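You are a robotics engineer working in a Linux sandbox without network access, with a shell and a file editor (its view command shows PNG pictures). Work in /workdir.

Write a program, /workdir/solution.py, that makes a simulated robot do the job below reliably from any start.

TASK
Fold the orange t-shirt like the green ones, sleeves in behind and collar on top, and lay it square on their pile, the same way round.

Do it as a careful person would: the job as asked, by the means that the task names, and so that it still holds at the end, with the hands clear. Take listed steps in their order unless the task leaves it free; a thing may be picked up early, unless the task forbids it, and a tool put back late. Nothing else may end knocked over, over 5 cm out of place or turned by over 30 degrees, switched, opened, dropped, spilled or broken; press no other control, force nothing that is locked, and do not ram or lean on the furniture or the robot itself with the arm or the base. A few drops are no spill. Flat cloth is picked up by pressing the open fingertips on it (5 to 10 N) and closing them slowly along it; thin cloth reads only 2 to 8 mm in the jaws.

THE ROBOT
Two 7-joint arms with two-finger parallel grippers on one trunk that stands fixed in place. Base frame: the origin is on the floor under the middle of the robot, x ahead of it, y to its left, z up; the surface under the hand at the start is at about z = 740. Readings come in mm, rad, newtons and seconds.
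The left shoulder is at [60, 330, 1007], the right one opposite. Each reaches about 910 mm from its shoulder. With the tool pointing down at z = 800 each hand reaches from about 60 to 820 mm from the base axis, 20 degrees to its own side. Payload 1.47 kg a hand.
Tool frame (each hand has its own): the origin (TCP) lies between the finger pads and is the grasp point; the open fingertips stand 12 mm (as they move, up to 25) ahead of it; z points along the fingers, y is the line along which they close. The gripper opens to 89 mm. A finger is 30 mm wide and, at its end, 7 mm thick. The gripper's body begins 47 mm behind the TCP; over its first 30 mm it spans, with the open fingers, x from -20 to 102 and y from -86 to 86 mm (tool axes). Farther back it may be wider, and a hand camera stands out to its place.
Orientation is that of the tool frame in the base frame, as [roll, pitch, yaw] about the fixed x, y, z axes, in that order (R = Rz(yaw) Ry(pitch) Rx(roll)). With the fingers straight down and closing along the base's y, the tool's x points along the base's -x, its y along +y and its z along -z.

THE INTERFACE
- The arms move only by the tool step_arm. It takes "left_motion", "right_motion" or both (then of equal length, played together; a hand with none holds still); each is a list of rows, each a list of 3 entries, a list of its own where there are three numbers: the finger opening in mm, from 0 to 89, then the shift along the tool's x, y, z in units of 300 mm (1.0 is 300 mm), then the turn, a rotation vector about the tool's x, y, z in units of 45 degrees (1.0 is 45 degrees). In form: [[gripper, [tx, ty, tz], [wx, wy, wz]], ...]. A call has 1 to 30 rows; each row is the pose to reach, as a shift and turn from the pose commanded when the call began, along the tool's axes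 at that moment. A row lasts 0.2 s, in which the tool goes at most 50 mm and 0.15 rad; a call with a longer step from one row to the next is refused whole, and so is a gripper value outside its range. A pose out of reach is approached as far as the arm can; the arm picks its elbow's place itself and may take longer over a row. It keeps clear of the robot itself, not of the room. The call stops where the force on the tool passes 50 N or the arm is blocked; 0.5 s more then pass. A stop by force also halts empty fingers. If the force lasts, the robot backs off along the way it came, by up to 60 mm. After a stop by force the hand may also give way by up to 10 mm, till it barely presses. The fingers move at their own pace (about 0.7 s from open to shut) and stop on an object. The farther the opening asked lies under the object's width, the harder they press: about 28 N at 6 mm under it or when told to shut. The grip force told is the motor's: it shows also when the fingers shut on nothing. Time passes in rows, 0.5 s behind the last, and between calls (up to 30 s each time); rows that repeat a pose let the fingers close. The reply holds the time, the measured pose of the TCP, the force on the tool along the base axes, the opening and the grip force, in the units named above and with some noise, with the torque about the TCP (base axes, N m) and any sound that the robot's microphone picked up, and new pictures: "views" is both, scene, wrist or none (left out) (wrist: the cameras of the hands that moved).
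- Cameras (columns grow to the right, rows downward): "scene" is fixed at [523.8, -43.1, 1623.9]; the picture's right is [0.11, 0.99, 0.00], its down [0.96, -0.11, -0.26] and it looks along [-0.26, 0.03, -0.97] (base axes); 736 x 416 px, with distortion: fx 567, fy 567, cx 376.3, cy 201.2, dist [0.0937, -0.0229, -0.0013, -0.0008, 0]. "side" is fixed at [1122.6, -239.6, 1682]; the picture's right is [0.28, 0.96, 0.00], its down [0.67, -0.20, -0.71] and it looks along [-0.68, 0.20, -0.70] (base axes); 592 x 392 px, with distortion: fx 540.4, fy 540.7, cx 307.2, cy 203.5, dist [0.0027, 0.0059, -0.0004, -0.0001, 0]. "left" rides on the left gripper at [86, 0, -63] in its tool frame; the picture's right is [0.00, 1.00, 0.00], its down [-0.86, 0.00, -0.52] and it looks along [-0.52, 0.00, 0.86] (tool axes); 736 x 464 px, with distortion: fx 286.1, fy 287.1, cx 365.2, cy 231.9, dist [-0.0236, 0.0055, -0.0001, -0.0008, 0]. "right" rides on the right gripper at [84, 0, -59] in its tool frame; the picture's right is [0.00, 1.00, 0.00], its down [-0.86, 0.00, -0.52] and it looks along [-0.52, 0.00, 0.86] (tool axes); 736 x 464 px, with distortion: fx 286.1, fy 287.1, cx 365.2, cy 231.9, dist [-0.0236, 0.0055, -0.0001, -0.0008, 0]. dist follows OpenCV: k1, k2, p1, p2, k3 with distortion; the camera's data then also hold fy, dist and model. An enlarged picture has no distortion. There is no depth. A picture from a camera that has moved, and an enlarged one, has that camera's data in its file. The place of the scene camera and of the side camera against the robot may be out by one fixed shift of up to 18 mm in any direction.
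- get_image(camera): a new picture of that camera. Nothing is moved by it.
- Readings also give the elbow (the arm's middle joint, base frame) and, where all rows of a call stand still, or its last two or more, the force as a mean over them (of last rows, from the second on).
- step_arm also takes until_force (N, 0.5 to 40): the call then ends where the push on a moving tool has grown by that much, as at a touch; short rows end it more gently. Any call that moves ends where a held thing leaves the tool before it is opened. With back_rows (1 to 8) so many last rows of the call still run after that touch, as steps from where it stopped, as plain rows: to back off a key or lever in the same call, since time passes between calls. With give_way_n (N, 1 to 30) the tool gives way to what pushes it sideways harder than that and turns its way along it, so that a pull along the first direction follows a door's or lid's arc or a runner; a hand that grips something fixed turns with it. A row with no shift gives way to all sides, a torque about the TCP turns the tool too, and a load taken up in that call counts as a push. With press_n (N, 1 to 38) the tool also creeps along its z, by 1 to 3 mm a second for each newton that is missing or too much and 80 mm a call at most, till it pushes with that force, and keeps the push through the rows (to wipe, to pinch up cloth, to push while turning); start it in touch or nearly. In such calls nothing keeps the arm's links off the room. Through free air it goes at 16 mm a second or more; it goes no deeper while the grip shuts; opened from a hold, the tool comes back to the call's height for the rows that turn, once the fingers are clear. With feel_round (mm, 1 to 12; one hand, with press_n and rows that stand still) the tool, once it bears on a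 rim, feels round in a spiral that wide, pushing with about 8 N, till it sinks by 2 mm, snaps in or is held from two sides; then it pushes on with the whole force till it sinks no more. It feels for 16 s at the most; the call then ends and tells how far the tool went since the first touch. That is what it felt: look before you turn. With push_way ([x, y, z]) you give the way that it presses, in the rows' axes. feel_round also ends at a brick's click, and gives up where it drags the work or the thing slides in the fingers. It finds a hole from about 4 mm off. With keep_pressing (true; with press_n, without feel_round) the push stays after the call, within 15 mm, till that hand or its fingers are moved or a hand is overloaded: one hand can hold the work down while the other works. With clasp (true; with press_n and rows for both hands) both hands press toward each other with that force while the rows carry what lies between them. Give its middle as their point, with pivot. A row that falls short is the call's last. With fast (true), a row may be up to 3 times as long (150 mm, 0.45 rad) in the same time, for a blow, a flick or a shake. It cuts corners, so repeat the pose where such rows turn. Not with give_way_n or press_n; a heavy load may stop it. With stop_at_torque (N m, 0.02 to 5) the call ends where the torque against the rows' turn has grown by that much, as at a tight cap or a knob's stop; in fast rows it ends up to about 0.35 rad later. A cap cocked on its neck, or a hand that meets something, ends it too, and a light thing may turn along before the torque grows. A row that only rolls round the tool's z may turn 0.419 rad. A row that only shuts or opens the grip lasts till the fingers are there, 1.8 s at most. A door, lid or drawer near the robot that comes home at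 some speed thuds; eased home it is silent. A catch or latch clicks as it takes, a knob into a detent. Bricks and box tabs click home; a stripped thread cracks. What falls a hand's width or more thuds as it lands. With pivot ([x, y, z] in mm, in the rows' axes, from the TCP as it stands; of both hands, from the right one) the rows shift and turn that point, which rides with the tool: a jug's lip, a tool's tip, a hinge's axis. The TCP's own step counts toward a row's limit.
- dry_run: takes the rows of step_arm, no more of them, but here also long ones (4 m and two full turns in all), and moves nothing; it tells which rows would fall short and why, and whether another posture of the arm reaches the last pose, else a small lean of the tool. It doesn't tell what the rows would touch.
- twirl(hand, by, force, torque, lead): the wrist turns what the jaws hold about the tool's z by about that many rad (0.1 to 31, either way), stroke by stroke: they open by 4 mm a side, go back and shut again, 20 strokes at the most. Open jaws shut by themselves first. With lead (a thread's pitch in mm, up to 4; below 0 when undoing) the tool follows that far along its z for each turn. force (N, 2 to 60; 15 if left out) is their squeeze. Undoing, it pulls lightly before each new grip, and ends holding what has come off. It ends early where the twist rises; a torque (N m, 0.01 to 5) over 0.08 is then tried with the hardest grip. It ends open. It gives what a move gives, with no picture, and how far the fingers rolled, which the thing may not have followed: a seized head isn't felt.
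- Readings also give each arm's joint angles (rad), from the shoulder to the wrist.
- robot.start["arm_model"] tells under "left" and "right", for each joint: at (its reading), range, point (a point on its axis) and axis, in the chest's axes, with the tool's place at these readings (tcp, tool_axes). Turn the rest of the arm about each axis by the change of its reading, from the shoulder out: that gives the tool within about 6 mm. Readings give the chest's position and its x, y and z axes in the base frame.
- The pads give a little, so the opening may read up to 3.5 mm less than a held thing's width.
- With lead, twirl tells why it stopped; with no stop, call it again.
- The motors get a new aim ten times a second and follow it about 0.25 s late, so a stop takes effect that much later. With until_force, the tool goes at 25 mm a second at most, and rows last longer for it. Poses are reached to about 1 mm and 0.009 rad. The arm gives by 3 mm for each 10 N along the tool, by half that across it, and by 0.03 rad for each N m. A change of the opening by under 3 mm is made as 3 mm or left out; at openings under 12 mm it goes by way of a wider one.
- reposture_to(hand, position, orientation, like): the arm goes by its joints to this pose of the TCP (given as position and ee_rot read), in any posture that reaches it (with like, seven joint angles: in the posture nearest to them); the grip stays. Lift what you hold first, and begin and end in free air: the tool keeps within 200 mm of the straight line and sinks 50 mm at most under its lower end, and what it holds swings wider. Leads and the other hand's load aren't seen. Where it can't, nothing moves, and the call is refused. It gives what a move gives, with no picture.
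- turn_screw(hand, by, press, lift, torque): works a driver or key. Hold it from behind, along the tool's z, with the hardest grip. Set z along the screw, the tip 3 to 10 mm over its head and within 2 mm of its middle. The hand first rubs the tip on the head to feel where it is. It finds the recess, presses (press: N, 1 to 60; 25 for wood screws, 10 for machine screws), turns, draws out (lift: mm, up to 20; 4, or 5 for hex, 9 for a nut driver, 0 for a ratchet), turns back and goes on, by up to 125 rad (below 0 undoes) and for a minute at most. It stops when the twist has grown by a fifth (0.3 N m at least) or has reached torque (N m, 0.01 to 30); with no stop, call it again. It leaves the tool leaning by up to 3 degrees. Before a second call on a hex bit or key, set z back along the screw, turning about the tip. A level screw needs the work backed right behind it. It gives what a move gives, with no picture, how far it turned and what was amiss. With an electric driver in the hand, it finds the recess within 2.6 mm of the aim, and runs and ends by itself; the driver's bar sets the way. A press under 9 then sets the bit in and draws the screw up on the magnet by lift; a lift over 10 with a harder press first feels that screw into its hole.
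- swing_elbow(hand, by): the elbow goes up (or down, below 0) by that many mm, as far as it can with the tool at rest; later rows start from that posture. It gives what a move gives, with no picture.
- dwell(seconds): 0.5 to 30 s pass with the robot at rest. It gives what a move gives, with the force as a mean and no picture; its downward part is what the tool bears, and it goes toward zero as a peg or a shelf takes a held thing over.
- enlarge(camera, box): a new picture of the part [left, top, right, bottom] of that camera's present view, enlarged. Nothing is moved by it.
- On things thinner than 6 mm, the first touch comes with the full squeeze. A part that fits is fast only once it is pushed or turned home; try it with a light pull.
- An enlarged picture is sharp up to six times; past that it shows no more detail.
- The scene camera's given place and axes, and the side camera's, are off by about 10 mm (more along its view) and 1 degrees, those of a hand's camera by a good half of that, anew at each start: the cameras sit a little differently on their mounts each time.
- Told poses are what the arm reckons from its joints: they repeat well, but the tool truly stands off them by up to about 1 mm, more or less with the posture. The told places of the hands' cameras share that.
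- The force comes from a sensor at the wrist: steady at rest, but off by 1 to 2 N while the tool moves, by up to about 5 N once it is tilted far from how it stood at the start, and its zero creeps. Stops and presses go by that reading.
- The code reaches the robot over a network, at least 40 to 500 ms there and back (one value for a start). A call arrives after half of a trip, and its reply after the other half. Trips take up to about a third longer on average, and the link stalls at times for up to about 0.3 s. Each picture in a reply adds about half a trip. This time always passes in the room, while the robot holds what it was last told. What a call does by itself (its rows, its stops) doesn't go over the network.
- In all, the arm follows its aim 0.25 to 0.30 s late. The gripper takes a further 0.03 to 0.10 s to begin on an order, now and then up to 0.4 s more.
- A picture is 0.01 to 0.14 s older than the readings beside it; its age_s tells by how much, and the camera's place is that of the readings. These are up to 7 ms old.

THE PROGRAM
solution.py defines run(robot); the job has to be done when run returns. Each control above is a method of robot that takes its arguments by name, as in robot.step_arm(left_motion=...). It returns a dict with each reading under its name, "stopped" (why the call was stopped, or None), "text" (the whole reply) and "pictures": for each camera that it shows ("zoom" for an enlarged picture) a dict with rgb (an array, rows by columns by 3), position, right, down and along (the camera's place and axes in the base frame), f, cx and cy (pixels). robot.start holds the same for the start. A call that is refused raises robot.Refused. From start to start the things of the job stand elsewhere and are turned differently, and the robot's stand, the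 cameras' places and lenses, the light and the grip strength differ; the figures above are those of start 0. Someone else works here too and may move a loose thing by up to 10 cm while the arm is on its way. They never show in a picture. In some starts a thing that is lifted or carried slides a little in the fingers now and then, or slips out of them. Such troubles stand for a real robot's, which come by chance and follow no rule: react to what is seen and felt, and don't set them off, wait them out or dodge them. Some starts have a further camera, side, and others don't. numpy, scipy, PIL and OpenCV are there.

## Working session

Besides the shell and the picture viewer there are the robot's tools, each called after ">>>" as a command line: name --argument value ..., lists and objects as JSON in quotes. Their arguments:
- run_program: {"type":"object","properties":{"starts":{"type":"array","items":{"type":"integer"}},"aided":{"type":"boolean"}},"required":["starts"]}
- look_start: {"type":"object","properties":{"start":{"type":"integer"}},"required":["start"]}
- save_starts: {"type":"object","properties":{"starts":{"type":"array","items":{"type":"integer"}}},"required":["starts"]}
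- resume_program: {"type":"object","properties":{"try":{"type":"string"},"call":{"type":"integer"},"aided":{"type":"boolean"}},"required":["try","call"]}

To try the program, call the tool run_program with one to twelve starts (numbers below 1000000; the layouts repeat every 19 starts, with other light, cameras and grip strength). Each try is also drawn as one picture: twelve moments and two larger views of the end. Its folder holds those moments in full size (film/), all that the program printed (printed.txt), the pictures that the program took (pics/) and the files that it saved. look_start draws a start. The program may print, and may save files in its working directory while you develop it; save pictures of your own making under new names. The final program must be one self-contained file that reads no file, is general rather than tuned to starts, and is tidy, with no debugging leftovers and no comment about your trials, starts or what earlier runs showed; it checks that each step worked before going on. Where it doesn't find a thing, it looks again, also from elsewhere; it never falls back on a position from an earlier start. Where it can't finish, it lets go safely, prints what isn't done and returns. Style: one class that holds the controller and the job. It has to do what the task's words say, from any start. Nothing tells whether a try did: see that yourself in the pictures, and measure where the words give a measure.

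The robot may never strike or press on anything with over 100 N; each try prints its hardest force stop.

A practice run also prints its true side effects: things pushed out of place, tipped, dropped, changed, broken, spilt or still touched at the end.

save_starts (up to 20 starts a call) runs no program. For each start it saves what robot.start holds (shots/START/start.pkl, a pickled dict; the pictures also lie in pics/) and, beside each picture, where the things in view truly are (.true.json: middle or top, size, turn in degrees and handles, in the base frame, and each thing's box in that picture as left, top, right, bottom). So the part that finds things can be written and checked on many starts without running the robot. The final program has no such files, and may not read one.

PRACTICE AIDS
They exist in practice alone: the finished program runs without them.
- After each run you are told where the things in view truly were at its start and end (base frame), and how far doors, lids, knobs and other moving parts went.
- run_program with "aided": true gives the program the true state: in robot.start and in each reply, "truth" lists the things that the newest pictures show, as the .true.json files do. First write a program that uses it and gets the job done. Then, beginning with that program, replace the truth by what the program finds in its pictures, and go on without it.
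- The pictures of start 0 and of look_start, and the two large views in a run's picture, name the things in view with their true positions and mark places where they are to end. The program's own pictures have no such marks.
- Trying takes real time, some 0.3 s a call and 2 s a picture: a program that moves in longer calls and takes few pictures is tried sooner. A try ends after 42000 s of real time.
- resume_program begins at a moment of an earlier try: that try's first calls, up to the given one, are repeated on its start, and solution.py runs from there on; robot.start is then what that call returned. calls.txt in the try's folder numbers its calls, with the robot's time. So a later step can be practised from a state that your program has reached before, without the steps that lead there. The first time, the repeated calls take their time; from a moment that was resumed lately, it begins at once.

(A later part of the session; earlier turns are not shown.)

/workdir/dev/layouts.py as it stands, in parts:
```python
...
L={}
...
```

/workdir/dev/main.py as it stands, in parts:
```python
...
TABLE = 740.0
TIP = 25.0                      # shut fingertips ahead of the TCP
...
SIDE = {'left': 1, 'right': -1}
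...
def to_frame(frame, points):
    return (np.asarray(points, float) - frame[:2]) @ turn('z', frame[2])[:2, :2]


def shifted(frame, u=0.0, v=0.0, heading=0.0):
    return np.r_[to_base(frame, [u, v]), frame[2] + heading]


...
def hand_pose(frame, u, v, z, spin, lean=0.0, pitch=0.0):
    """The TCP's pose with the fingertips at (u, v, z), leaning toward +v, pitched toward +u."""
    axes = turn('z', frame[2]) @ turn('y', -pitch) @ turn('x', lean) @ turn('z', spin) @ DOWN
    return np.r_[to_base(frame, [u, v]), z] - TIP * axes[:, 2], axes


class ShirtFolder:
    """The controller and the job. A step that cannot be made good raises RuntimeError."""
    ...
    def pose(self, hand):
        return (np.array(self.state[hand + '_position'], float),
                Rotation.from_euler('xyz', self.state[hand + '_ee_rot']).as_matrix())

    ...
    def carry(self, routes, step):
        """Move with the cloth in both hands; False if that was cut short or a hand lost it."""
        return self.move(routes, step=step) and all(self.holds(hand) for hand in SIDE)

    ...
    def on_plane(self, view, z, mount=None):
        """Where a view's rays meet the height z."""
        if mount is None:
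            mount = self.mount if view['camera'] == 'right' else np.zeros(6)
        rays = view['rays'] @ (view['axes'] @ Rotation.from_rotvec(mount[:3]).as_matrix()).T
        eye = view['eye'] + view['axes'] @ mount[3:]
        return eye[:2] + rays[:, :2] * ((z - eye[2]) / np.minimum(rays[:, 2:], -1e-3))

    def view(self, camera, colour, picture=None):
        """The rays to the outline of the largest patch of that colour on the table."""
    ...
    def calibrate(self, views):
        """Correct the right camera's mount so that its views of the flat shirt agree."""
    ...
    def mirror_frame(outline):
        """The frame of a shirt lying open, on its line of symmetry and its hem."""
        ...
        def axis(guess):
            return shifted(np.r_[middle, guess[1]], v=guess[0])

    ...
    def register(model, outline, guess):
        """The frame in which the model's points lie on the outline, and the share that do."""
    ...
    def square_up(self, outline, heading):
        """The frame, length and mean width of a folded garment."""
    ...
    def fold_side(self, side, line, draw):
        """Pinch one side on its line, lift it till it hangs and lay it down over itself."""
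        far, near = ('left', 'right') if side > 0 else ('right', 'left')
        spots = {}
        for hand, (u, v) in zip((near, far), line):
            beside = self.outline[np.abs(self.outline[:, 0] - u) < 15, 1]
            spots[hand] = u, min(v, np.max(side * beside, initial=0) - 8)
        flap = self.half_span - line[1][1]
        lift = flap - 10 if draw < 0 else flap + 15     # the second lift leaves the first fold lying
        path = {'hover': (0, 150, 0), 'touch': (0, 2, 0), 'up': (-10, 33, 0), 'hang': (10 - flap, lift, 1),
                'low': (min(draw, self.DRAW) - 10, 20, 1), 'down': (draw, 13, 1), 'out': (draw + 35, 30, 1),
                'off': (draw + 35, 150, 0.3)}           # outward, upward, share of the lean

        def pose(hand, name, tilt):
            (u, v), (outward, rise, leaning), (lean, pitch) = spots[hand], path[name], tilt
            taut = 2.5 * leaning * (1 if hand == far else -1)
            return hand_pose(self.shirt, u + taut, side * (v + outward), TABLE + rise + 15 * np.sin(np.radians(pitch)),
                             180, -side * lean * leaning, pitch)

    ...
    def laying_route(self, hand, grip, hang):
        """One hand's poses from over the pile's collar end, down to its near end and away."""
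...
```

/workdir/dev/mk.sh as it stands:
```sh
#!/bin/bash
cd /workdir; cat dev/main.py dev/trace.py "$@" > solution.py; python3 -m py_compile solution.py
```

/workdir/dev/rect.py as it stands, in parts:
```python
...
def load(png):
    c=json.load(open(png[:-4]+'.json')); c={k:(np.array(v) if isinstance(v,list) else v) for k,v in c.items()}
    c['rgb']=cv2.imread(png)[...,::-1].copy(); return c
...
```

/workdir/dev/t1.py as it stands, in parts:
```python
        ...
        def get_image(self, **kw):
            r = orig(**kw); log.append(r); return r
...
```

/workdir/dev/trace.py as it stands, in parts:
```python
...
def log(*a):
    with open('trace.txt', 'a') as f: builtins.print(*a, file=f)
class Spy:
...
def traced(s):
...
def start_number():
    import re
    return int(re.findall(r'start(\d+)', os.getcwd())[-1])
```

View /workdir/viz/c.png

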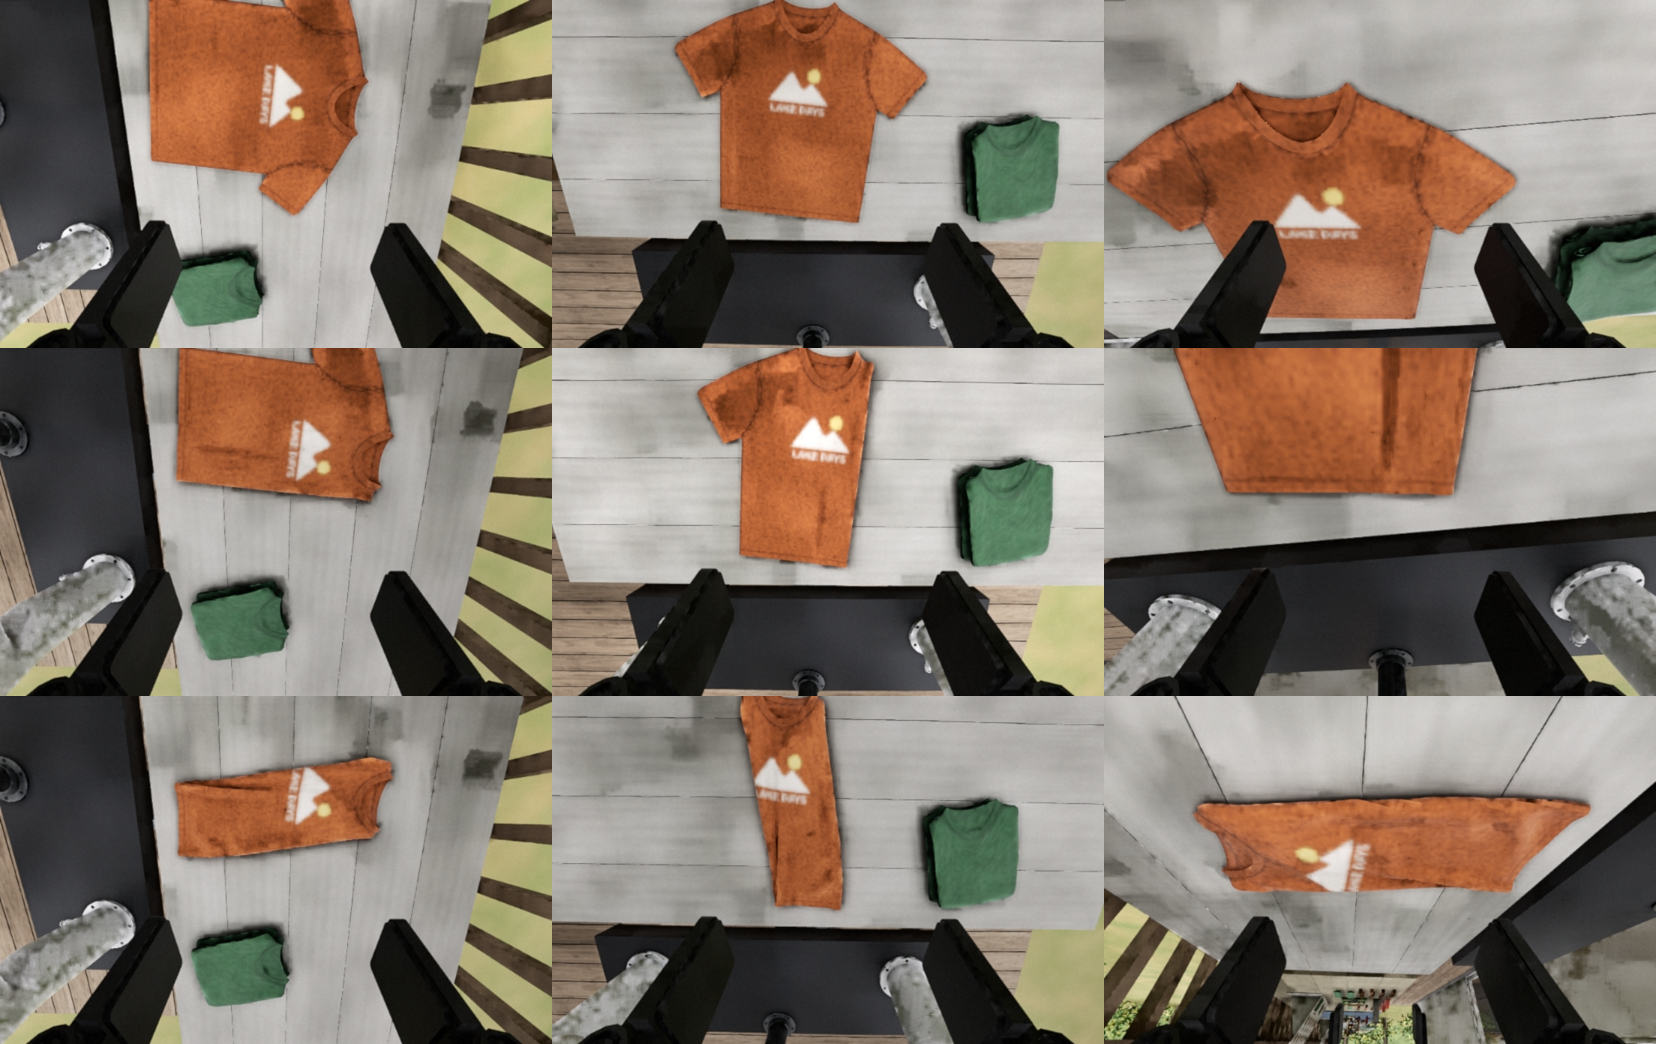

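View /workdir/runs/029_start80011/film.png

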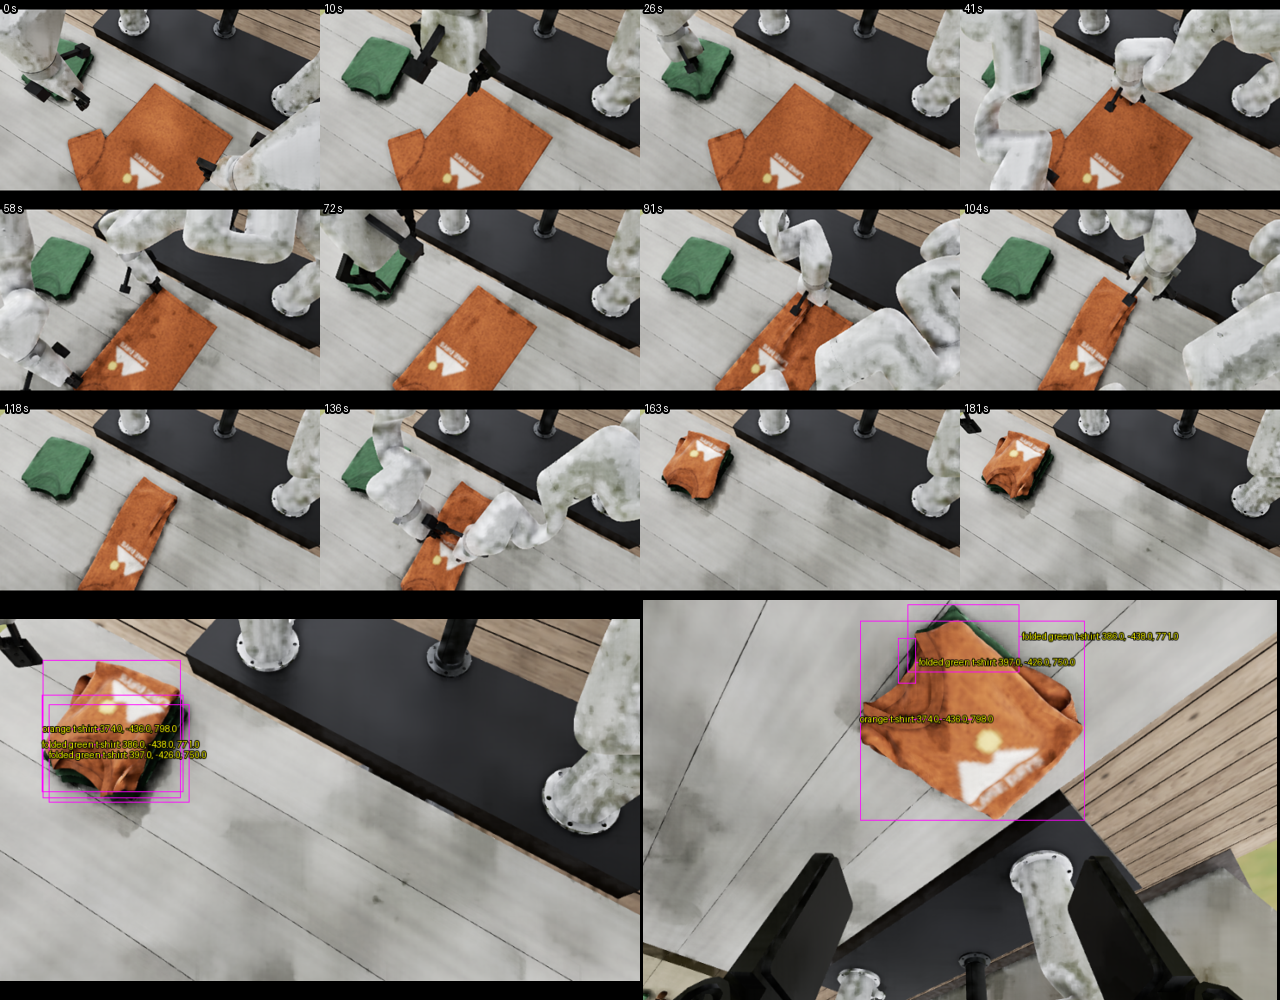

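```bash
cd /workdir/dev; cat > off8.py <<'E'
from off4 import *
import cv2
d='/workdir/runs/029_start80011/pics/'
s=ShirtFolder(R); V=lambda n:s.view('right','orange',rect.load(d+n+'_right.png'))
vs=[V(n) for n in ('005','008','010')]; print(s.calibrate(vs),s.mount)
o=np.vstack([s.on_plane(w,s.CLOTH) for w in vs[:2]]); s.shirt=s.mirror_frame(o); s.outline=to_frame(s.shirt,o); s.length,s.half_span=np.abs(s.outline).max(0)
print(s.shirt,s.length,s.half_span)
kept=s.outline[-s.outline[:,1]<50]
o2=np.vstack([s.on_plane(V(n),s.CLOTH) for n in ('043','045')])
fr,sh=s.register(kept,o2,shifted(s.shirt,v=-55)); print(fr,sh)
p=to_frame(fr,o2)
for u in (22,100,200,400):
    b=p[np.abs(p[:,0]-u)<15,1]; print(u,b.min(),b.max())
c=rect.load(d+'049_right.png'); print(to_frame(fr,c['position'][:2]),c['position'],c['right'],c['down'])
c=rect.load(d+'027_right.png'); print(to_frame(s.shirt,c['position'][:2]),c['position'],c['right'],c['down'])
import matplotlib; matplotlib.use('Agg'); import matplotlib.pyplot as P
P.figure(figsize=(9,9)); P.plot(-kept[:,1],kept[:,0],'.',-p[:,1],p[:,0],'.',ms=2); P.axis('equal'); P.savefig('/workdir/viz/a.png')
E
python3 off8.py
```

```text
True [ 1.89044850e-03  7.29744680e-04 -8.47901713e-03 -1.08581408e+00
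  2.86846972e+00  1.09494637e+01]
[266.97094987  53.76689477  -6.01642374] 448.248359190585 258.5888072985517
[260.06326713  -4.64789979  -6.46643584] 1.0
22 -90.35608095711912 -88.44023982955896
100 -90.05321439796992 165.91948605427012
200 -89.35129985253431 166.0905197543868
400 -85.69599321925833 185.23318570493186
[106.61352253  -7.09027047] [365.2 -23.7 979.3] [-0.1133 -0.9935  0.0059] [-0.8503  0.1     0.5168]
[491.88211005 -84.37574172] [747.3 -81.7 978.8] [-0.1047 -0.9945  0.0033] [-0.8497  0.0912  0.5193]Traceback (most recent call last):
  File "/workdir/dev/off8.py", line 16, in <module>
    import matplotlib; matplotlib.use('Agg'); import matplotlib.pyplot as P
    ^^^^^^^^^^^^^^^^^
ModuleNotFoundError: No module named 'matplotlib'
```

```bash
cd /workdir/dev; cp main.py main_029.py; python3 - <<'E'
s=open('main.py').read()
old="""            beside = self.outline[np.abs(self.outline[:, 0] - u) < 15, 1]
            spots[hand] = u, min(v, np.max(side * beside, initial=0) - 8)
"""
new="""            edge = side * self.outline[np.abs(self.outline[:, 0] - u) < 15, 1]
            spots[hand] = u, min(v, edge.max() - 8) if (edge > v - 30).any() else v
"""
assert old in s
open('main.py','w').write(s.replace(old,new))
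E
cat hems.py; cat queue.txt; cat layouts.py | head -30; ls ../runs | sed 's/_start.*//' | uniq -c | tr '\n' ' '
```

```text
import glob,re,sys
for r in sys.argv[1:]:
    out=[]
    for d in sorted(glob.glob(f'runs/{r}_start*'),key=lambda d:int(d.split('start')[-1])):
        T=open(d+'/trace.txt').read().replace('np.float64','')
        ff=re.search(r'first_fold \((-?1)',T); ff=ff[1] if ff else '?'
        m=re.search(r'== END .* own (-?\d+),(-?\d+)\|(-?\d+),(-?\d+)',T)
        if m: h=[int(x) for x in m.groups()]
        else:
            m=[x for x in re.findall(r'own \[\[([-\d.]+), ([-\d.]+)\], \[([-\d.]+), ([-\d.]+)\]',T) if float(x[0])>100]
            if not m: continue
            h=[int(float(x)) for x in m[0]]
        out.append(f"{'LR'[ff=='-1']}:{h[1]}/{h[3]}")
    print(r,*out)
V=(52,52), lean=(25,25), w0=50, pitch_end=20, start=125, end=-98
V=(60,60), lean=(15,18), w0=44, pitch_end=20, start=125, end=-98
import json,glob,numpy as np,pickle
L={}
for i in range(19):
    T={}
    for f in glob.glob(f'/workdir/shots/{i}/pics/*.true.json'):
        for t in json.load(open(f))['things']:
            k=t['name'] if 'orange' in t['name'] else ('top' if t['centre'][2]>762 else 'low') if 'green' in t['name'] else t['name']
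            T[k]=t
    s=T['orange t-shirt']; c=np.array(s['own_corners']); o=(c[0]+c[1])/2; d=np.array(s['neck'])-o
    p=T.get('top')
    L[i]=dict(o=o[:2],yaw=np.degrees(np.arctan2(d[1],d[0])),pc=np.array(p['centre'][:2]),pyaw=p['yaw']+90,size=p['size'],len=np.linalg.norm(d),w=np.linalg.norm(c[0]-c[1]),names=list(T))
if __name__=='__main__':
    for i,l in L.items():
        a=np.radians(l['yaw']); R=np.array([[np.cos(a),np.sin(a)],[-np.sin(a),np.cos(a)]])
        b=np.radians(l['pyaw']); Q=np.array([[np.cos(b),-np.sin(b)],[np.sin(b),np.cos(b)]])
        cs=[R@(l['pc']+Q@[u,v]-l['o']) for u,v in [(-115,95),(115,95)]]
        print(i,l['o'],round(l['yaw'],1),l['pc'],l['pyaw'],l['size'],round(l['len']),round(l['w']),'pile left corners in shirt frame',np.round(cs).tolist(),len(l['names']))
      1 002       1 003       1 004       1 005       1 006       1 007       1 008       1 009       1 010       6 011       4 012       8 013      12 014      12 015      12 016      12 017      10 018       1 020       1 021      12 022      12 023       1 025       1 026      12 027      12 028      12 029 
```

```bash
cd /workdir/dev; python3 - <<'E'
import glob,re
for d in sorted(glob.glob('/workdir/runs/0[12]*_start*')):
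    try: T=open(d+'/trace.txt').read().split('\n')
    except: continue
    E=[l for l in T if l.startswith('== END') and 'own' in l]
    S=[l for l in T if l.startswith('== shirt') and 'own' in l]
    if not E or int(d.split('/')[-1][:3])<17: continue
    ff=[re.sub(r'np.float64|[()]','',l[14:])[:2] for l in T if l.startswith('== first_fold')]
    var=[l[11:] for l in T if l.startswith('== variant')]
    own=lambda l:l.split('own ')[1].split(' neck')[0]
    pin=[l[9:] for l in T if l.startswith('== pinch')][-1]
    print(d.split('/')[-1][:3],d.split('start')[-1],'L',int(d.split('start')[-1])%19,'v',*var,'ff',*ff,'| strip',' '.join(own(S[-1]).split('|')[:2]),'| end',' '.join(own(E[0]).split('|')[:2]),'|',pin,'|',' '.join(E[0].split()[4:8]))
E
```

```text
017 1903 L 3 v 32 8 0.7 ff 1, | strip 8,7 5,-23 | end 154,30 168,-55 | 7.7 8.0 | 85/-89 88/-92 88/-95 87/-95
017 1909 L 9 v 32 8 0.7 ff -1 | strip 4,26 6,-17 | end 188,45 180,-18 | 6.5 7.6 | 92/-87 100/-90 101/-94 102/-95
017 1912 L 12 v 32 8 0.7 ff -1 | strip 1,18 7,-13 | end 183,21 181,-73 | 7.6 7.6 | 89/-97 96/-102 98/-107 96/-103
017 3803 L 3 v 32 14 0.7 ff 1, | strip 8,16 6,-20 | end 169,35 171,-28 | 7.7 8.0 | 90/-86 95/-91 95/-93 90/-88
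017 3809 L 9 v 32 14 0.7 ff -1 | strip -2,32 2,-10 | end 170,9 179,-18 | 6.4 7.2 | 90/-90 96/-93 100/-92 100/-90
017 3812 L 12 v 32 14 0.7 ff -1 | strip 5,27 2,-22 | end 179,33 174,-8 | 6.5 6.8 | 87/-91 89/-102 88/-101 85/-90
017 5703 L 3 v 23 14 0.7 ff 1, | strip 10,18 5,-18 | end 173,26 171,-35 | 7.5 6.8 | 86/-89 91/-91 93/-89 92/-87
017 5709 L 9 v 23 14 0.7 ff -1 | strip 4,47 5,-8 | end 170,31 192,-31 | 6.0 6.9 | 91/-92 97/-96 99/-98 100/-97
017 5712 L 12 v 23 14 0.7 ff -1 | strip 3,18 7,-11 | end 180,26 172,-43 | 6.7 7.7 | 88/-95 94/-99 98/-100 96/-99
017 7603 L 3 v 23 8 1.0 ff 1, | strip 6,19 5,-15 | end 184,31 165,-44 | 7.6 8.0 | 94/-89 100/-95 102/-97 99/-97
017 7609 L 9 v 23 8 1.0 ff -1 | strip 2,14 4,-12 | end 177,30 162,3 | 4.8 6.8 | 91/-83 101/-85 102/-88 96/-87
017 7612 L 12 v 23 8 1.0 ff -1 | strip 7,14 6,-8 | end 177,50 164,-18 | 6.4 8.1 | 87/-84 92/-85 91/-88 89/-88
018 11405 L 5 v 6 ff 1, | strip 3,30 2,-19 | end 193,103 160,-5 | 4.5 6.4 | 100/-85 109/-83 108/-84 104/-85
018 11415 L 15 v 6 ff 1, | strip 1,21 4,-31 | end 168,33 177,-30 | 6.0 6.0 | 85/-94 91/-95 92/-97 90/-99
018 13306 L 6 v 7 ff 1, | strip 4,24 5,-23 | end 181,45 185,-93 | 6.8 7.2 | 89/-105 94/-116 91/-108 90/-84
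018 13308 L 8 v 7 ff -1 | strip 4,39 2,-18 | end 161,35 192,-37 | 7.6 7.6 | 89/-93 94/-98 97/-100 99/-101
018 15201 L 1 v 0 ff -1 | strip 1,45 -0,-25 | end 172,20 178,-41 | 6.8 7.1 | 92/-94 95/-99 96/-98 93/-96
018 17102 L 2 v 1 ff -1 | strip 8,20 5,-18 | end 162,36 190,-40 | 6.4 6.4 | 81/-82 82/-83 84/-82 62/-81
018 19004 L 4 v 2 ff 1, | strip -0,24 5,-30 | end 195,50 180,-33 | 6.6 8.0 | 99/-92 110/-95 112/-95 105/-96Traceback (most recent call last):
  File "<stdin>", line 11, in <module>
IndexError: list index out of range
```

```bash
cd /workdir/dev; sed -i 's/edge = side \* self.outline\[np.abs(self.outline\[:, 0\] - u) < 15, 1\]/edge = side * self.outline[np.abs(self.outline[:, 0] - u) < 8, 1]/' main.py; cat > flaps.py <<'E'
import glob,re,sys
for d in sorted(glob.glob('/workdir/runs/0*_start*')):
    if int(d.split('/')[-1][:3])<int(sys.argv[1]): continue
    try: T=open(d+'/trace.txt').read().split('\n')
    except: continue
    E=[l for l in T if l.startswith('== END') and 'own' in l]
    S=[l for l in T if l.startswith('== shirt') and 'own' in l]
    if not E or not S: continue
    ff=[re.sub(r'np.float64|[()]','',l[14:])[:2] for l in T if l.startswith('== first_fold')]
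    var=[l[11:] for l in T if l.startswith('== variant')]
    own=lambda l:l.split('own ')[1].split(' neck')[0]
    pin=[l[9:] for l in T if l.startswith('== pinch')][-1]
    print(d.split('/')[-1][:3],d.split('start')[-1],'L',int(d.split('start')[-1])%19,'v',*var,'ff',*ff,'| strip',' '.join(own(S[-1]).split('|')),'| end',' '.join(own(E[0]).split('|')),'|',pin,'|',' '.join(E[0].split()[4:8]))
E
python3 flaps.py 18; python3 - <<'E'
import sys; sys.path.insert(0,'/workdir/dev')
from layouts import L
for i,l in L.items(): print(i,l['o'].round(),round(l['yaw']),l['pc'],l['pyaw'])
E
```

```text
018 11405 L 5 v 6 ff 1, | strip 3,30 2,-19 344,52 335,-65 | end 193,103 160,-5 156,47 165,13 | 4.5 6.4 | 100/-85 109/-83 108/-84 104/-85
018 11415 L 15 v 6 ff 1, | strip 1,21 4,-31 343,66 341,8 | end 168,33 177,-30 175,32 158,-0 | 6.0 6.0 | 85/-94 91/-95 92/-97 90/-99
018 13306 L 6 v 7 ff 1, | strip 4,24 5,-23 344,41 343,60 | end 181,45 185,-93 148,33 153,50 | 6.8 7.2 | 89/-105 94/-116 91/-108 90/-84
018 13308 L 8 v 7 ff -1 | strip 4,39 2,-18 347,74 341,-36 | end 161,35 192,-37 165,29 168,-41 | 7.6 7.6 | 89/-93 94/-98 97/-100 99/-101
018 15201 L 1 v 0 ff -1 | strip 1,45 -0,-25 337,-10 331,10 | end 172,20 178,-41 159,15 147,30 | 6.8 7.1 | 92/-94 95/-99 96/-98 93/-96
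018 17102 L 2 v 1 ff -1 | strip 8,20 5,-18 355,-3 345,-48 | end 162,36 190,-40 142,18 182,-6 | 6.4 6.4 | 81/-82 82/-83 84/-82 62/-81
018 19004 L 4 v 2 ff 1, | strip -0,24 5,-30 343,51 344,-71 | end 195,50 180,-33 159,48 166,-7 | 6.6 8.0 | 99/-92 110/-95 112/-95 105/-96
022 30400 L 0 v 0 ff 1, | strip 7,21 5,-9 350,64 350,-4 | end 181,37 165,-22 168,52 164,-22 | 6.8 7.9 | 89/-88 97/-93 100/-94 100/-92
022 30401 L 1 v 0 ff -1 | strip 2,21 0,-20 343,78 344,-58 | end 160,26 185,-15 154,45 175,-31 | 7.2 8.0 | 90/-89 95/-90 96/-94 95/-94
022 30402 L 2 v 0 ff -1 | strip 5,17 8,-21 338,67 347,-40 | end 181,51 191,-49 150,27 171,-36 | 6.7 7.7 | 93/-91 100/-95 102/-97 102/-95
022 30404 L 4 v 0 ff 1, | strip 7,26 3,-25 340,43 343,-70 | end 185,28 192,-57 160,57 164,-34 | 8.1 7.5 | 89/-89 96/-92 101/-92 103/-91
022 30405 L 5 v 0 ff 1, | strip 6,19 3,-22 345,56 349,-69 | end 191,51 194,-28 174,22 163,-2 | 6.5 6.8 | 97/-95 107/-97 109/-101 108/-101
022 30406 L 6 v 0 ff 1, | strip 2,23 5,-31 344,58 349,-5 | end 145,26 189,-79 160,-10 146,-14 | 6.0 4.1 | 85/-102 86/-115 86/-114 85/-113
022 30408 L 8 v 0 ff -1 | strip 1,25 3,-16 347,74 344,-47 | end 204,45 200,-37 143,6 162,-48 | 4.8 4.8 | 87/-90 92/-91 95/-91 92/-90
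022 30410 L 10 v 0 ff -1 | strip 0,41 1,-20 343,73 336,-36 | end 143,33 175,-12 143,52 165,-33 | 6.4 7.2 | 90/-87 95/-89 96/-88 96/-86
022 30413 L 13 v 0 ff -1 | strip 1,25 3,-17 344,74 343,-57 | end 204,69 174,-0 161,47 175,-31 | 8.1 7.8 | 92/-91 100/-92 104/-92 106/-91
022 30415 L 15 v 0 ff 1, | strip 8,19 6,-29 344,61 347,-16 | end 182,36 197,-41 174,32 163,-17 | 8.1 7.3 | 88/-97 94/-96 95/-100 92/-99
022 32311 L 11 v 1 ff -1 | strip -1,28 0,-19 346,-22 332,-24 | end 188,35 185,-52 167,-6 160,-5 | 6.1 6.4 | 96/-93 105/-97 108/-98 108/-96
022 34216 L 16 v 2 ff 1, | strip 5,17 5,-8 350,52 348,-71 | end 172,29 187,-28 177,43 162,-42 | 6.8 6.8 | 93/-89 100/-94 100/-93 96/-92
023 45603 L 3 v 0 ff 1, | strip 1,12 3,-23 349,53 346,-28 | end 159,7 182,-40 180,12 150,-33 | 6.8 6.8 | 87/-89 89/-94 92/-96 92/-96
023 45605 L 5 v 0 ff 1, | strip 8,13 2,-21 346,40 352,-66 | end 184,37 186,-126 176,25 143,-31 | 6.8 6.8 | 93/-104 99/-109 100/-118 97/-91
023 45606 L 6 v 0 ff 1, | strip 11,16 8,-7 353,49 356,-66 | end 171,40 170,-17 169,47 162,-37 | 6.3 7.8 | 90/-91 94/-90 95/-91 94/-94
023 45607 L 7 v 0 ff -1 | strip 5,44 4,-20 344,74 342,-43 | end 171,35 197,-11 148,39 173,-33 | 6.4 8.8 | 91/-90 97/-90 99/-91 96/-93
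023 45609 L 9 v 0 ff -1 | strip 4,44 1,-19 336,69 341,-39 | end 153,22 167,-28 139,52 158,-48 | 7.3 6.5 | 86/-92 90/-94 92/-91 92/-92
023 45611 L 11 v 0 ff -1 | strip 3,35 4,-22 343,71 343,-42 | end 190,35 188,-40 154,23 168,-42 | 7.6 7.6 | 90/-94 96/-98 97/-101 99/-97
023 45612 L 12 v 0 ff -1 | strip 5,30 4,-25 344,-9 349,-48 | end 168,39 174,-23 150,4 171,-28 | 8.2 8.5 | 92/-90 98/-94 98/-92 94/-90
023 45614 L 14 v 0 ff -1 | strip 5,48 3,-19 344,73 347,-48 | end 166,35 162,-7 141,29 181,-10 | 6.8 8.3 | 96/-90 103/-91 104/-93 104/-93
023 45617 L 17 v 0 ff -1 | strip 5,41 6,-23 335,65 342,-35 | end 151,36 175,-16 136,33 173,-28 | 7.2 7.5 | 95/-85 100/-85 99/-89 98/-90
023 45618 L 18 v 0 ff -1 | strip 3,31 6,-14 351,2 342,-42 | end 149,22 163,-9 152,11 175,-27 | 6.7 7.5 | 89/-83 93/-81 95/-81 96/-78
023 51316 L 16 v 3 ff 1, | strip 3,24 4,-27 343,52 346,-70 | end 164,8 185,-32 174,43 126,-1 | 7.3 6.8 | 85/-91 85/-93 86/-97 87/-97
023 53215 L 15 v 4 ff 1, | strip 5,22 3,-35 340,62 340,-24 | end 169,29 159,-25 155,43 156,-18 | 6.4 7.6 | 94/-91 99/-90 101/-89 100/-91
0 [264. -56.] 2 [ 347. -464.] 1.0
1 [277.  96.] 7 [ 430. -374.] -19.0
2 [268.  54.] -6 [ 386. -438.] 11.0
3 [229. -72.] 2 [ 417. -433.] -19.0
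4 [248.  -2.] 7 [ 405. -422.] -14.0
5 [239. -22.] 6 [ 442. -404.] -14.0
6 [253. -35.] 10 [ 376. -467.] 3.0
7 [239.  30.] 3 [ 387. -375.] 10.0
8 [223.   8.] 6 [ 445. -378.] -26.0
9 [252. 147.] 4 [ 433. -343.] -19.0
10 [274.  79.] -1 [ 344. -434.] -1.0
11 [252.  64.] -5 [ 400. -414.] -26.0
12 [294.  79.] 15 [ 383. -262.] -11.0
13 [320.  52.] 7 [ 542. -356.] 17.0
14 [264.  22.] 11 [ 403. -360.] -11.0
15 [242. -34.] 6 [ 418. -399.] 36.0
16 [261. -82.] 6 [ 375. -366.] 0.0
17 [265.  56.] -6 [ 392. -405.] 11.0
18 [251.  48.] -1 [ 401. -374.] -9.0
```

```bash
cd /workdir/dev; for t in t5 t6 t7; do echo "## $t"; cat $t.py | cut -c1-250; done; tail -52 ../runs/029_start80009/calls.txt | head -24 | tr '\n' ';'; echo; tail -48 ../runs/029_start80014/calls.txt | head -22 | tr '\n' ';'; ls ../runs/025* ../runs/026*; nproc
```

```text
## t5

def stereo(s, tag):
    for v in (-60, 60):
        s.look('orange', to_base(s.pile, [s.pile_length / 2, v]), s.pile[2] - 90, 330)
    t = s.robot.truth.get('orange'); log('== END', tag, t and t['top_z'])
def press(s):
    for u, v, spin in ((15, -42, 180), (15, 42, 180), (130, 0, 180)):
        at = lambda rise: hand_pose(s.pile, u, v, s.pile_top + rise, spin)
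        s.travel('right', at(110)); s.move({'right': [at(55)]}, opening=45)
        s.move({'right': [at(0)]}, step=5, until_force=5); s.move({'right': [at(110)]}, step=20)
    s.rise()
def run(robot):
    k = start_number() // 1900 % 8
    spy = Spy(robot); s = traced(ShirtFolder(spy)); log('== variant', k)
    count = {'carry': 0, 'pile': 0}
    if k == 0:
        fl = s.fold_line
        def fold_line():
            s.shirt = shifted(s.shirt, 40, -50, 8); return fl()
        s.fold_line = fold_line
    if k in (1, 2):
        st = s.stack
        def stack():
            log('== END true pile', s.pile); s.pile = shifted(s.pile, *[(-30, 50, 10), (60, -20, -8)][k - 1]); return st()
        s.stack = stack
    if k in (3, 4, 5):
        when, hand, share = {3: (1, 'left', 0.5), 4: (3, 'left', 0.95), 5: (6, 'left', 0.4)}[k]
        ca, pl = s.carry, s.play
        def carry(routes, step):
            count['carry'] += 1
            if count['carry'] != when: return ca(routes, step)
            def play(paths, **o):
                s.play = pl
                pl({h: p[:int(len(p) * share)] for h, p in paths.items()}, **o)
                s.set_opening([hand], 40); s.set_opening([hand], 40); s.set_opening([hand], 0)
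                return False
            s.play = play
            return ca(routes, step)
        s.carry = carry
    s.run()
    if k >= 6:
        stereo(s, 'before'); press(s); stereo(s, 'after'); s.measure_stacked()
    portrait(s)
## t6
import pickle
def revive(robot, n):
    class R: pass
    first = pickle.load(open(f'/workdir/shots/{n}/start.pkl', 'rb'))
    spy = Spy(robot); spy.start = first
    s = traced(ShirtFolder(spy)); s.state = spy.dwell(seconds=0.5)
    return s
def run(robot):
    s = revive(robot, 11405)
    s.mount = np.r_[np.radians([-0.5, 0.3, 0.3]), -1.6, -8.5, -0.1]
    s.pile, s.pile_length, s.pile_width, s.pile_top = np.array([334.2, -379, -12.9]), 221.4, 179.0, 780.5
    s.opening = {h: 0.0 for h in SIDE}
    tips = {h: s.pose(h)[0] + TIP * s.pose(h)[1][:, 2] for h in SIDE}
    d = tips['left'] - tips['right']; strip = np.r_[(tips['left'] + tips['right'])[:2] / 2, np.degrees(np.arctan2(-d[0], d[1]))]
    grip = np.linalg.norm(d) / 2 + 3; hang = s.pile_length - 4
    log('== strip', strip, grip)
    def at_strip(rise, inward=0.0, pitch=0):
        return {hand: [hand_pose(strip, 0, SIDE[hand] * (grip - inward), TABLE + rise, 90, -SIDE[hand] * s.GRIP_LEAN, pitch)] for hand in SIDE}
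    routes = {hand: s.laying_route(hand, grip, hang) for hand in SIDE}
    laying = lambda a, b: {h: r[a:b] for h, r in routes.items()}
    def snap():
        for c in ('left', 'side'): s.robot.get_image(camera=c)
    snap()
    s.carry(at_strip(50), 20); snap()
    H = s.pile_top - TABLE + hang + 35
    for f in (0.4, 0.75, 1):
        s.carry(at_strip(50 + (H - 50) * f, s.GATHER * f, 15 * f), 20); snap()
    s.carry(laying(0, 1), 30); snap()
    for k in range(1, 6):
        s.carry(laying(k, k + 1), 20); snap()
## t7
import pickle
def revive(robot, n):
    first = pickle.load(open(f'/workdir/shots/{n}/start.pkl', 'rb'))
    spy = Spy(robot); spy.start = first
    s = traced(ShirtFolder(spy)); s.state = spy.dwell(seconds=0.5)
    T = open(glob.glob(f'/workdir/runs/023_start{n}/trace.txt')[0]).read().split('\n')
    nums = lambda t: [float(x) for x in re.findall(r'-?\d+\.?\d*', t)]
    m = np.array(nums([l for l in T if 'mount' in l][-1])); s.mount = np.r_[np.radians(m[:3]), m[3:]]
    p = nums([l for l in T if l.startswith('   pile ')][-1]); s.pile = np.array(p[:3]); s.pile_length, s.pile_width, s.pile_top = p[3:6]
    return s
import glob, re
def run(robot):
    s = revive(robot, 45605)
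    half = s.pile_width / 2 + s.PILE_RIM
    for _ in range(1):
        (u, v), edge = s.bulge(s.measure_stacked(), -1)
        side, v, u = -1, -half, np.clip(u, 40, s.pile_length - 60)
        def pose(outward, rise): return hand_pose(s.pile, u, v + side * outward, s.pile_top + rise, -90, -side * 15)
        s.travel('right', pose(65, 130))
        s.move({'right': [pose(70, 130), pose(70, -16)]}, opening=36)
        s.move({'right': [pose(27, -16), pose(21, 2), pose(-6, 5)]}, step=8)
        s.move({'right': [pose(50, 15), pose(60, 130)]}, step=20); s.rise()
    s.measure_stacked(); portrait(s)
56 120.2 s get_image;57 125.8 s reposture_to;58 128.3 s reposture_to;59 128.6 s get_image;60 130.9 s step_arm;61 132.1 s step_arm;62 140.4 s step_arm;63 141.9 s step_arm;64 145.3 s step_arm;65 149.6 s step_arm;66 149.8 s get_image;67 151.9 s step_arm;68 156.8 s step_arm;69 157.9 s step_arm;70 160.7 s step_arm;71 162.3 s step_arm;72 164.7 s reposture_to;73 168.8 s reposture_to;74 169.0 s get_image;75 171.3 s reposture_to;76 173.0 s step_arm;77 175.6 s step_arm;78 178.1 s step_arm;79 179.5 s step_arm;
56 125.4 s reposture_to;57 125.6 s get_image;58 127.2 s step_arm;59 128.3 s step_arm;60 137.2 s step_arm;61 138.5 s step_arm;62 141.8 s step_arm;63 145.7 s step_arm;64 145.9 s get_image;65 148.1 s step_arm;66 152.5 s step_arm;67 153.6 s step_arm;68 156.3 s step_arm;69 157.8 s step_arm;70 160.2 s reposture_to;71 164.4 s reposture_to;72 164.5 s get_image;73 167.0 s reposture_to;74 168.7 s step_arm;75 171.2 s step_arm;76 173.7 s step_arm;77 174.8 s step_arm;../runs/025_start45605:
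calls.txt
film
film.png
pics
printed.txt
solution.py
trace.txt

../runs/026_start45605:
calls.txt
film
film.png
pics
printed.txt
solution.py
trace.txt
2
```

>>> save_starts --starts '[80009,80014]'

```text
shots/80009: start.pkl, pics/000_scene.true.json, pics/000_right.true.json, pics/000_left.true.json, pics/000_side.true.json
shots/80014: start.pkl, pics/000_scene.true.json, pics/000_right.true.json, pics/000_left.true.json, pics/000_side.true.json
```

```bash
cd /workdir/dev; cat > revive.py <<'E'
import pickle, glob, sys
sys.path.insert(0, '/workdir/dev')
def revive(robot, run, n):
    import rect
    from layouts import L
    spy = Spy(robot); spy.start = pickle.load(open(f'/workdir/shots/{n}/start.pkl', 'rb'))
    s = ShirtFolder(spy); s.pile_top = 781.
    C = [rect.load(f) for f in sorted(glob.glob(f'/workdir/runs/{run}_start{n}/pics/*_right.png'))]
    s.calibrate([w for w in (s.view('right', 'orange', c) for c in C[1:6] if c['position'][2] > 1030) if w['area'] > 100000][-3:])
    l = L[n % 19]
    G = [w for w in (s.view('right', 'green', c) for c in C if np.linalg.norm(c['position'][:2] - l['pc']) < 45 and c['position'][2] > 1050) if w['whole'] and w['area'] > 30000]
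    o = s.on_plane(G[-1], 771)
    s.pile, s.pile_length, s.pile_width = s.square_up(o, l['pyaw']); s.pile_outline = to_frame(s.pile, o)
    s = traced(s); s.state = spy.dwell(seconds=0.5); log('   pile', s.pile, s.pile_length, s.pile_width)
    return s
def corners(s, tag, cams=('scene',)):
    for c in cams: s.robot.get_image(camera=c)
    tips = {h: s.pose(h)[0] + TIP * s.pose(h)[1][:, 2] for h in SIDE}
    d = tips['left'] - tips['right']; mid = (tips['left'] + tips['right']) / 2; fr = np.r_[mid[:2], np.degrees(np.arctan2(-d[0], d[1]))]
    t = s.robot.truth.get('orange'); P = np.array(t['own_corners'] + [t['neck']], float)
    log('== C', tag, 'z %.0f half %.0f' % (mid[2], np.linalg.norm(d) / 2), ' | '.join('%4.0f %4.0f %4.0f' % (*to_frame(fr, p[:2]), p[2] - mid[2]) for p in P))
E
cat > t9.py <<'E'
def run(robot):
    n = start_number(); s = revive(robot, '029', n)
    s.opening = {h: 0.0 for h in SIDE}
    tips = {h: s.pose(h)[0] + TIP * s.pose(h)[1][:, 2] for h in SIDE}
    d = tips['left'] - tips['right']; strip = np.r_[(tips['left'] + tips['right'])[:2] / 2, np.degrees(np.arctan2(-d[0], d[1]))]
    grip = np.linalg.norm(d) / 2 + 3; hang = s.pile_length - 4
    log('== strip', strip, grip, s.state['left_gripper_width'], s.state['right_gripper_width'])
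    def at_strip(rise, inward=0.0, pitch=0):
        return {hand: [hand_pose(strip, 0, SIDE[hand] * (grip - inward), TABLE + rise, 90, -SIDE[hand] * s.GRIP_LEAN, pitch)] for hand in SIDE}
    routes = {hand: s.laying_route(hand, grip, hang) for hand in SIDE}
    laying = lambda a, b: {h: r[a:b] for h, r in routes.items()}
    snap = lambda tag: corners(s, tag, ('left', 'right', 'side'))
    snap('pinched')
    s.carry(at_strip(50), 20); snap('50')
    H = s.pile_top - TABLE + hang + 35
    for f in (0.3, 0.5, 0.65, 0.8, 1):
        s.carry(at_strip(50 + (H - 50) * f, s.GATHER * f, 15 * f), 20); snap(f'lift {f}')
    s.carry(laying(0, 1), 30); snap('over')
    for k in range(1, 6):
        s.carry(laying(k, k + 1), 20); snap(f'lay {k}')
E
./mk.sh dev/revive.py dev/t9.py
```

```text
(no output)
```

>>> resume_program --try "029_start80009" --call 62 --aided true

```text
start 80009: the program ran to its end; ended at 178 s after 52 calls; force stops 0; side effects: deck tee is still touched; picture: runs/031_start80009/film.png
truly, at the start (base frame, mm): orange t-shirt middle [495.0, -47.0, 742.0], its own corners (two of the hem, then the upper outer ends) [[257.0, 111.0, 742.0], [270.0, -222.0, 742.0], [620.0, -294.0, 743.0], [600.0, 210.0, 743.0]], the middle of its top edge [698.0, -39.0, 742.0], 100% lying open; folded green t-shirt middle [347.0, -464.0, 771.0], turned -89.0 degrees; folded green t-shirt middle [357.0, -460.0, 750.0], turned -92.0 degrees
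truly, at the end (base frame, mm): orange t-shirt middle [339.0, -467.0, 793.0], its own corners (two of the hem, then the upper outer ends) [[427.0, -433.0, 783.0], [416.0, -590.0, 742.0], [403.0, -433.0, 796.0], [398.0, -485.0, 787.0]], the middle of its top edge [456.0, -456.0, 783.0], 30% lying open; folded green t-shirt middle [347.0, -464.0, 771.0], turned -89.0 degrees; folded green t-shirt middle [357.0, -460.0, 750.0], turned -92.0 degrees
```

```bash
cd /workdir; grep '^==' runs/031_start80009/trace.txt; ls runs/031_start80009/pics | grep png | tr '\n' ' '; python3 - <<'E'
import cv2,numpy as np,glob
d='/workdir/runs/031_start80009/pics/'
L=sorted(glob.glob(d+'*_left.png'))[-13:]; S=sorted(glob.glob(d+'*_side.png'))[-13:]; R=sorted(glob.glob(d+'*_right.png'))[-13:]
def crop(f):
    im=cv2.imread(f); m=(im[...,2].astype(int)-im[...,1]>45)&(im[...,2].astype(int)-im[...,0]>60); ys,xs=np.nonzero(m); x,y=int(np.median(xs)),int(np.median(ys))
    im=np.pad(im,((80,80),(80,80),(0,0))); return cv2.resize(im[y:y+160,x:x+160],(300,300),interpolation=cv2.INTER_CUBIC)
idx=[2,4,5,6,7,9]
rows=[np.hstack([crop(S[i]) for i in idx])]+[np.hstack([cv2.imread(X[i])[60:360,218:518] for i in idx]) for X in (L,R)]
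cv2.imwrite('/workdir/viz/c.png',np.vstack(rows))
E
```

```text
== strip [471.5   8.3   2.5] 55.81628347809558 7.5 6.7
== tilt left (33.0, 40)
== tilt left (33.0, 0)
== tilt right (33.0, 40)
== tilt right (33.0, 10)
== C pinched z 748 half 53 -189   18   -6 | -190  -25   -6 |  116   41   -3 |  116  -74   -7 |  204    5   -6
== C 50 z 786 half 57 -182   15  -44 | -181  -25  -44 |  109   42  -41 |  110  -75  -45 |  198    4  -44
== C lift 0.3 z 863 half 51 -122   16 -121 | -121  -20 -122 |   58   49 -108 |   38  -64 -122 |  146   -0 -121
== C lift 0.5 z 911 half 47  -75   19 -169 |  -69  -21 -170 |   24   45 -142 |  -16  -36 -166 |   97   -4 -169
== C lift 0.65 z 947 half 45  -12   34 -200 |   -9  -82 -201 |   10   36 -156 |  -13  -27 -173 |   36    1 -205
== C lift 0.8 z 983 half 42  -11   32 -201 |   -7  -84 -200 |   10   32 -158 |  -14  -28 -173 |   36   -2 -206
== C lift 1 z 1032 half 39  -12   32 -201 |   -6  -82 -201 |   10   30 -161 |  -16  -26 -175 |   34   -2 -206
== C over z 1032 half 39  -19   21 -200 |    1  -68 -205 |    7   23 -160 |  -28  -24 -172 |   12   -1 -207
== C lay 1 z 1021 half 39  -20   24 -200 |    6  -74 -203 |    3   24 -159 |  -21  -23 -173 |   16   -4 -204
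== C lay 2 z 997 half 39  -13   25 -202 |   11  -73 -205 |    9   24 -160 |  -16  -22 -175 |   21   -2 -205
== C lay 3 z 908 half 45   92   20 -125 |   78 -115 -162 |   87   22 -116 |   58  -24 -121 |  128   -3 -154
== C lay 4 z 818 half 57  169   30  -35 |  152 -126  -76 |  148   31  -22 |  138  -21  -31 |  199    6  -35
== C lay 5 z 805 half 57  173   30  -22 |  155 -126  -63 |  149   31   -9 |  141  -21  -18 |  200    6  -22
085_left.png 086_right.png 087_side.png 089_left.png 090_right.png 091_side.png 093_left.png 094_right.png 095_side.png 098_left.png 099_right.png 100_side.png 102_left.png 103_right.png 104_side.png 106_left.png 107_right.png 108_side.png 111_left.png 112_right.png 113_side.png 115_left.png 116_right.png 117_side.png 120_left.png 121_right.png 122_side.png 124_left.png 125_right.png 126_side.png 128_left.png 129_right.png 130_side.png 133_left.png 134_right.png 135_side.png 137_left.png 138_right.png 139_side.png 
```

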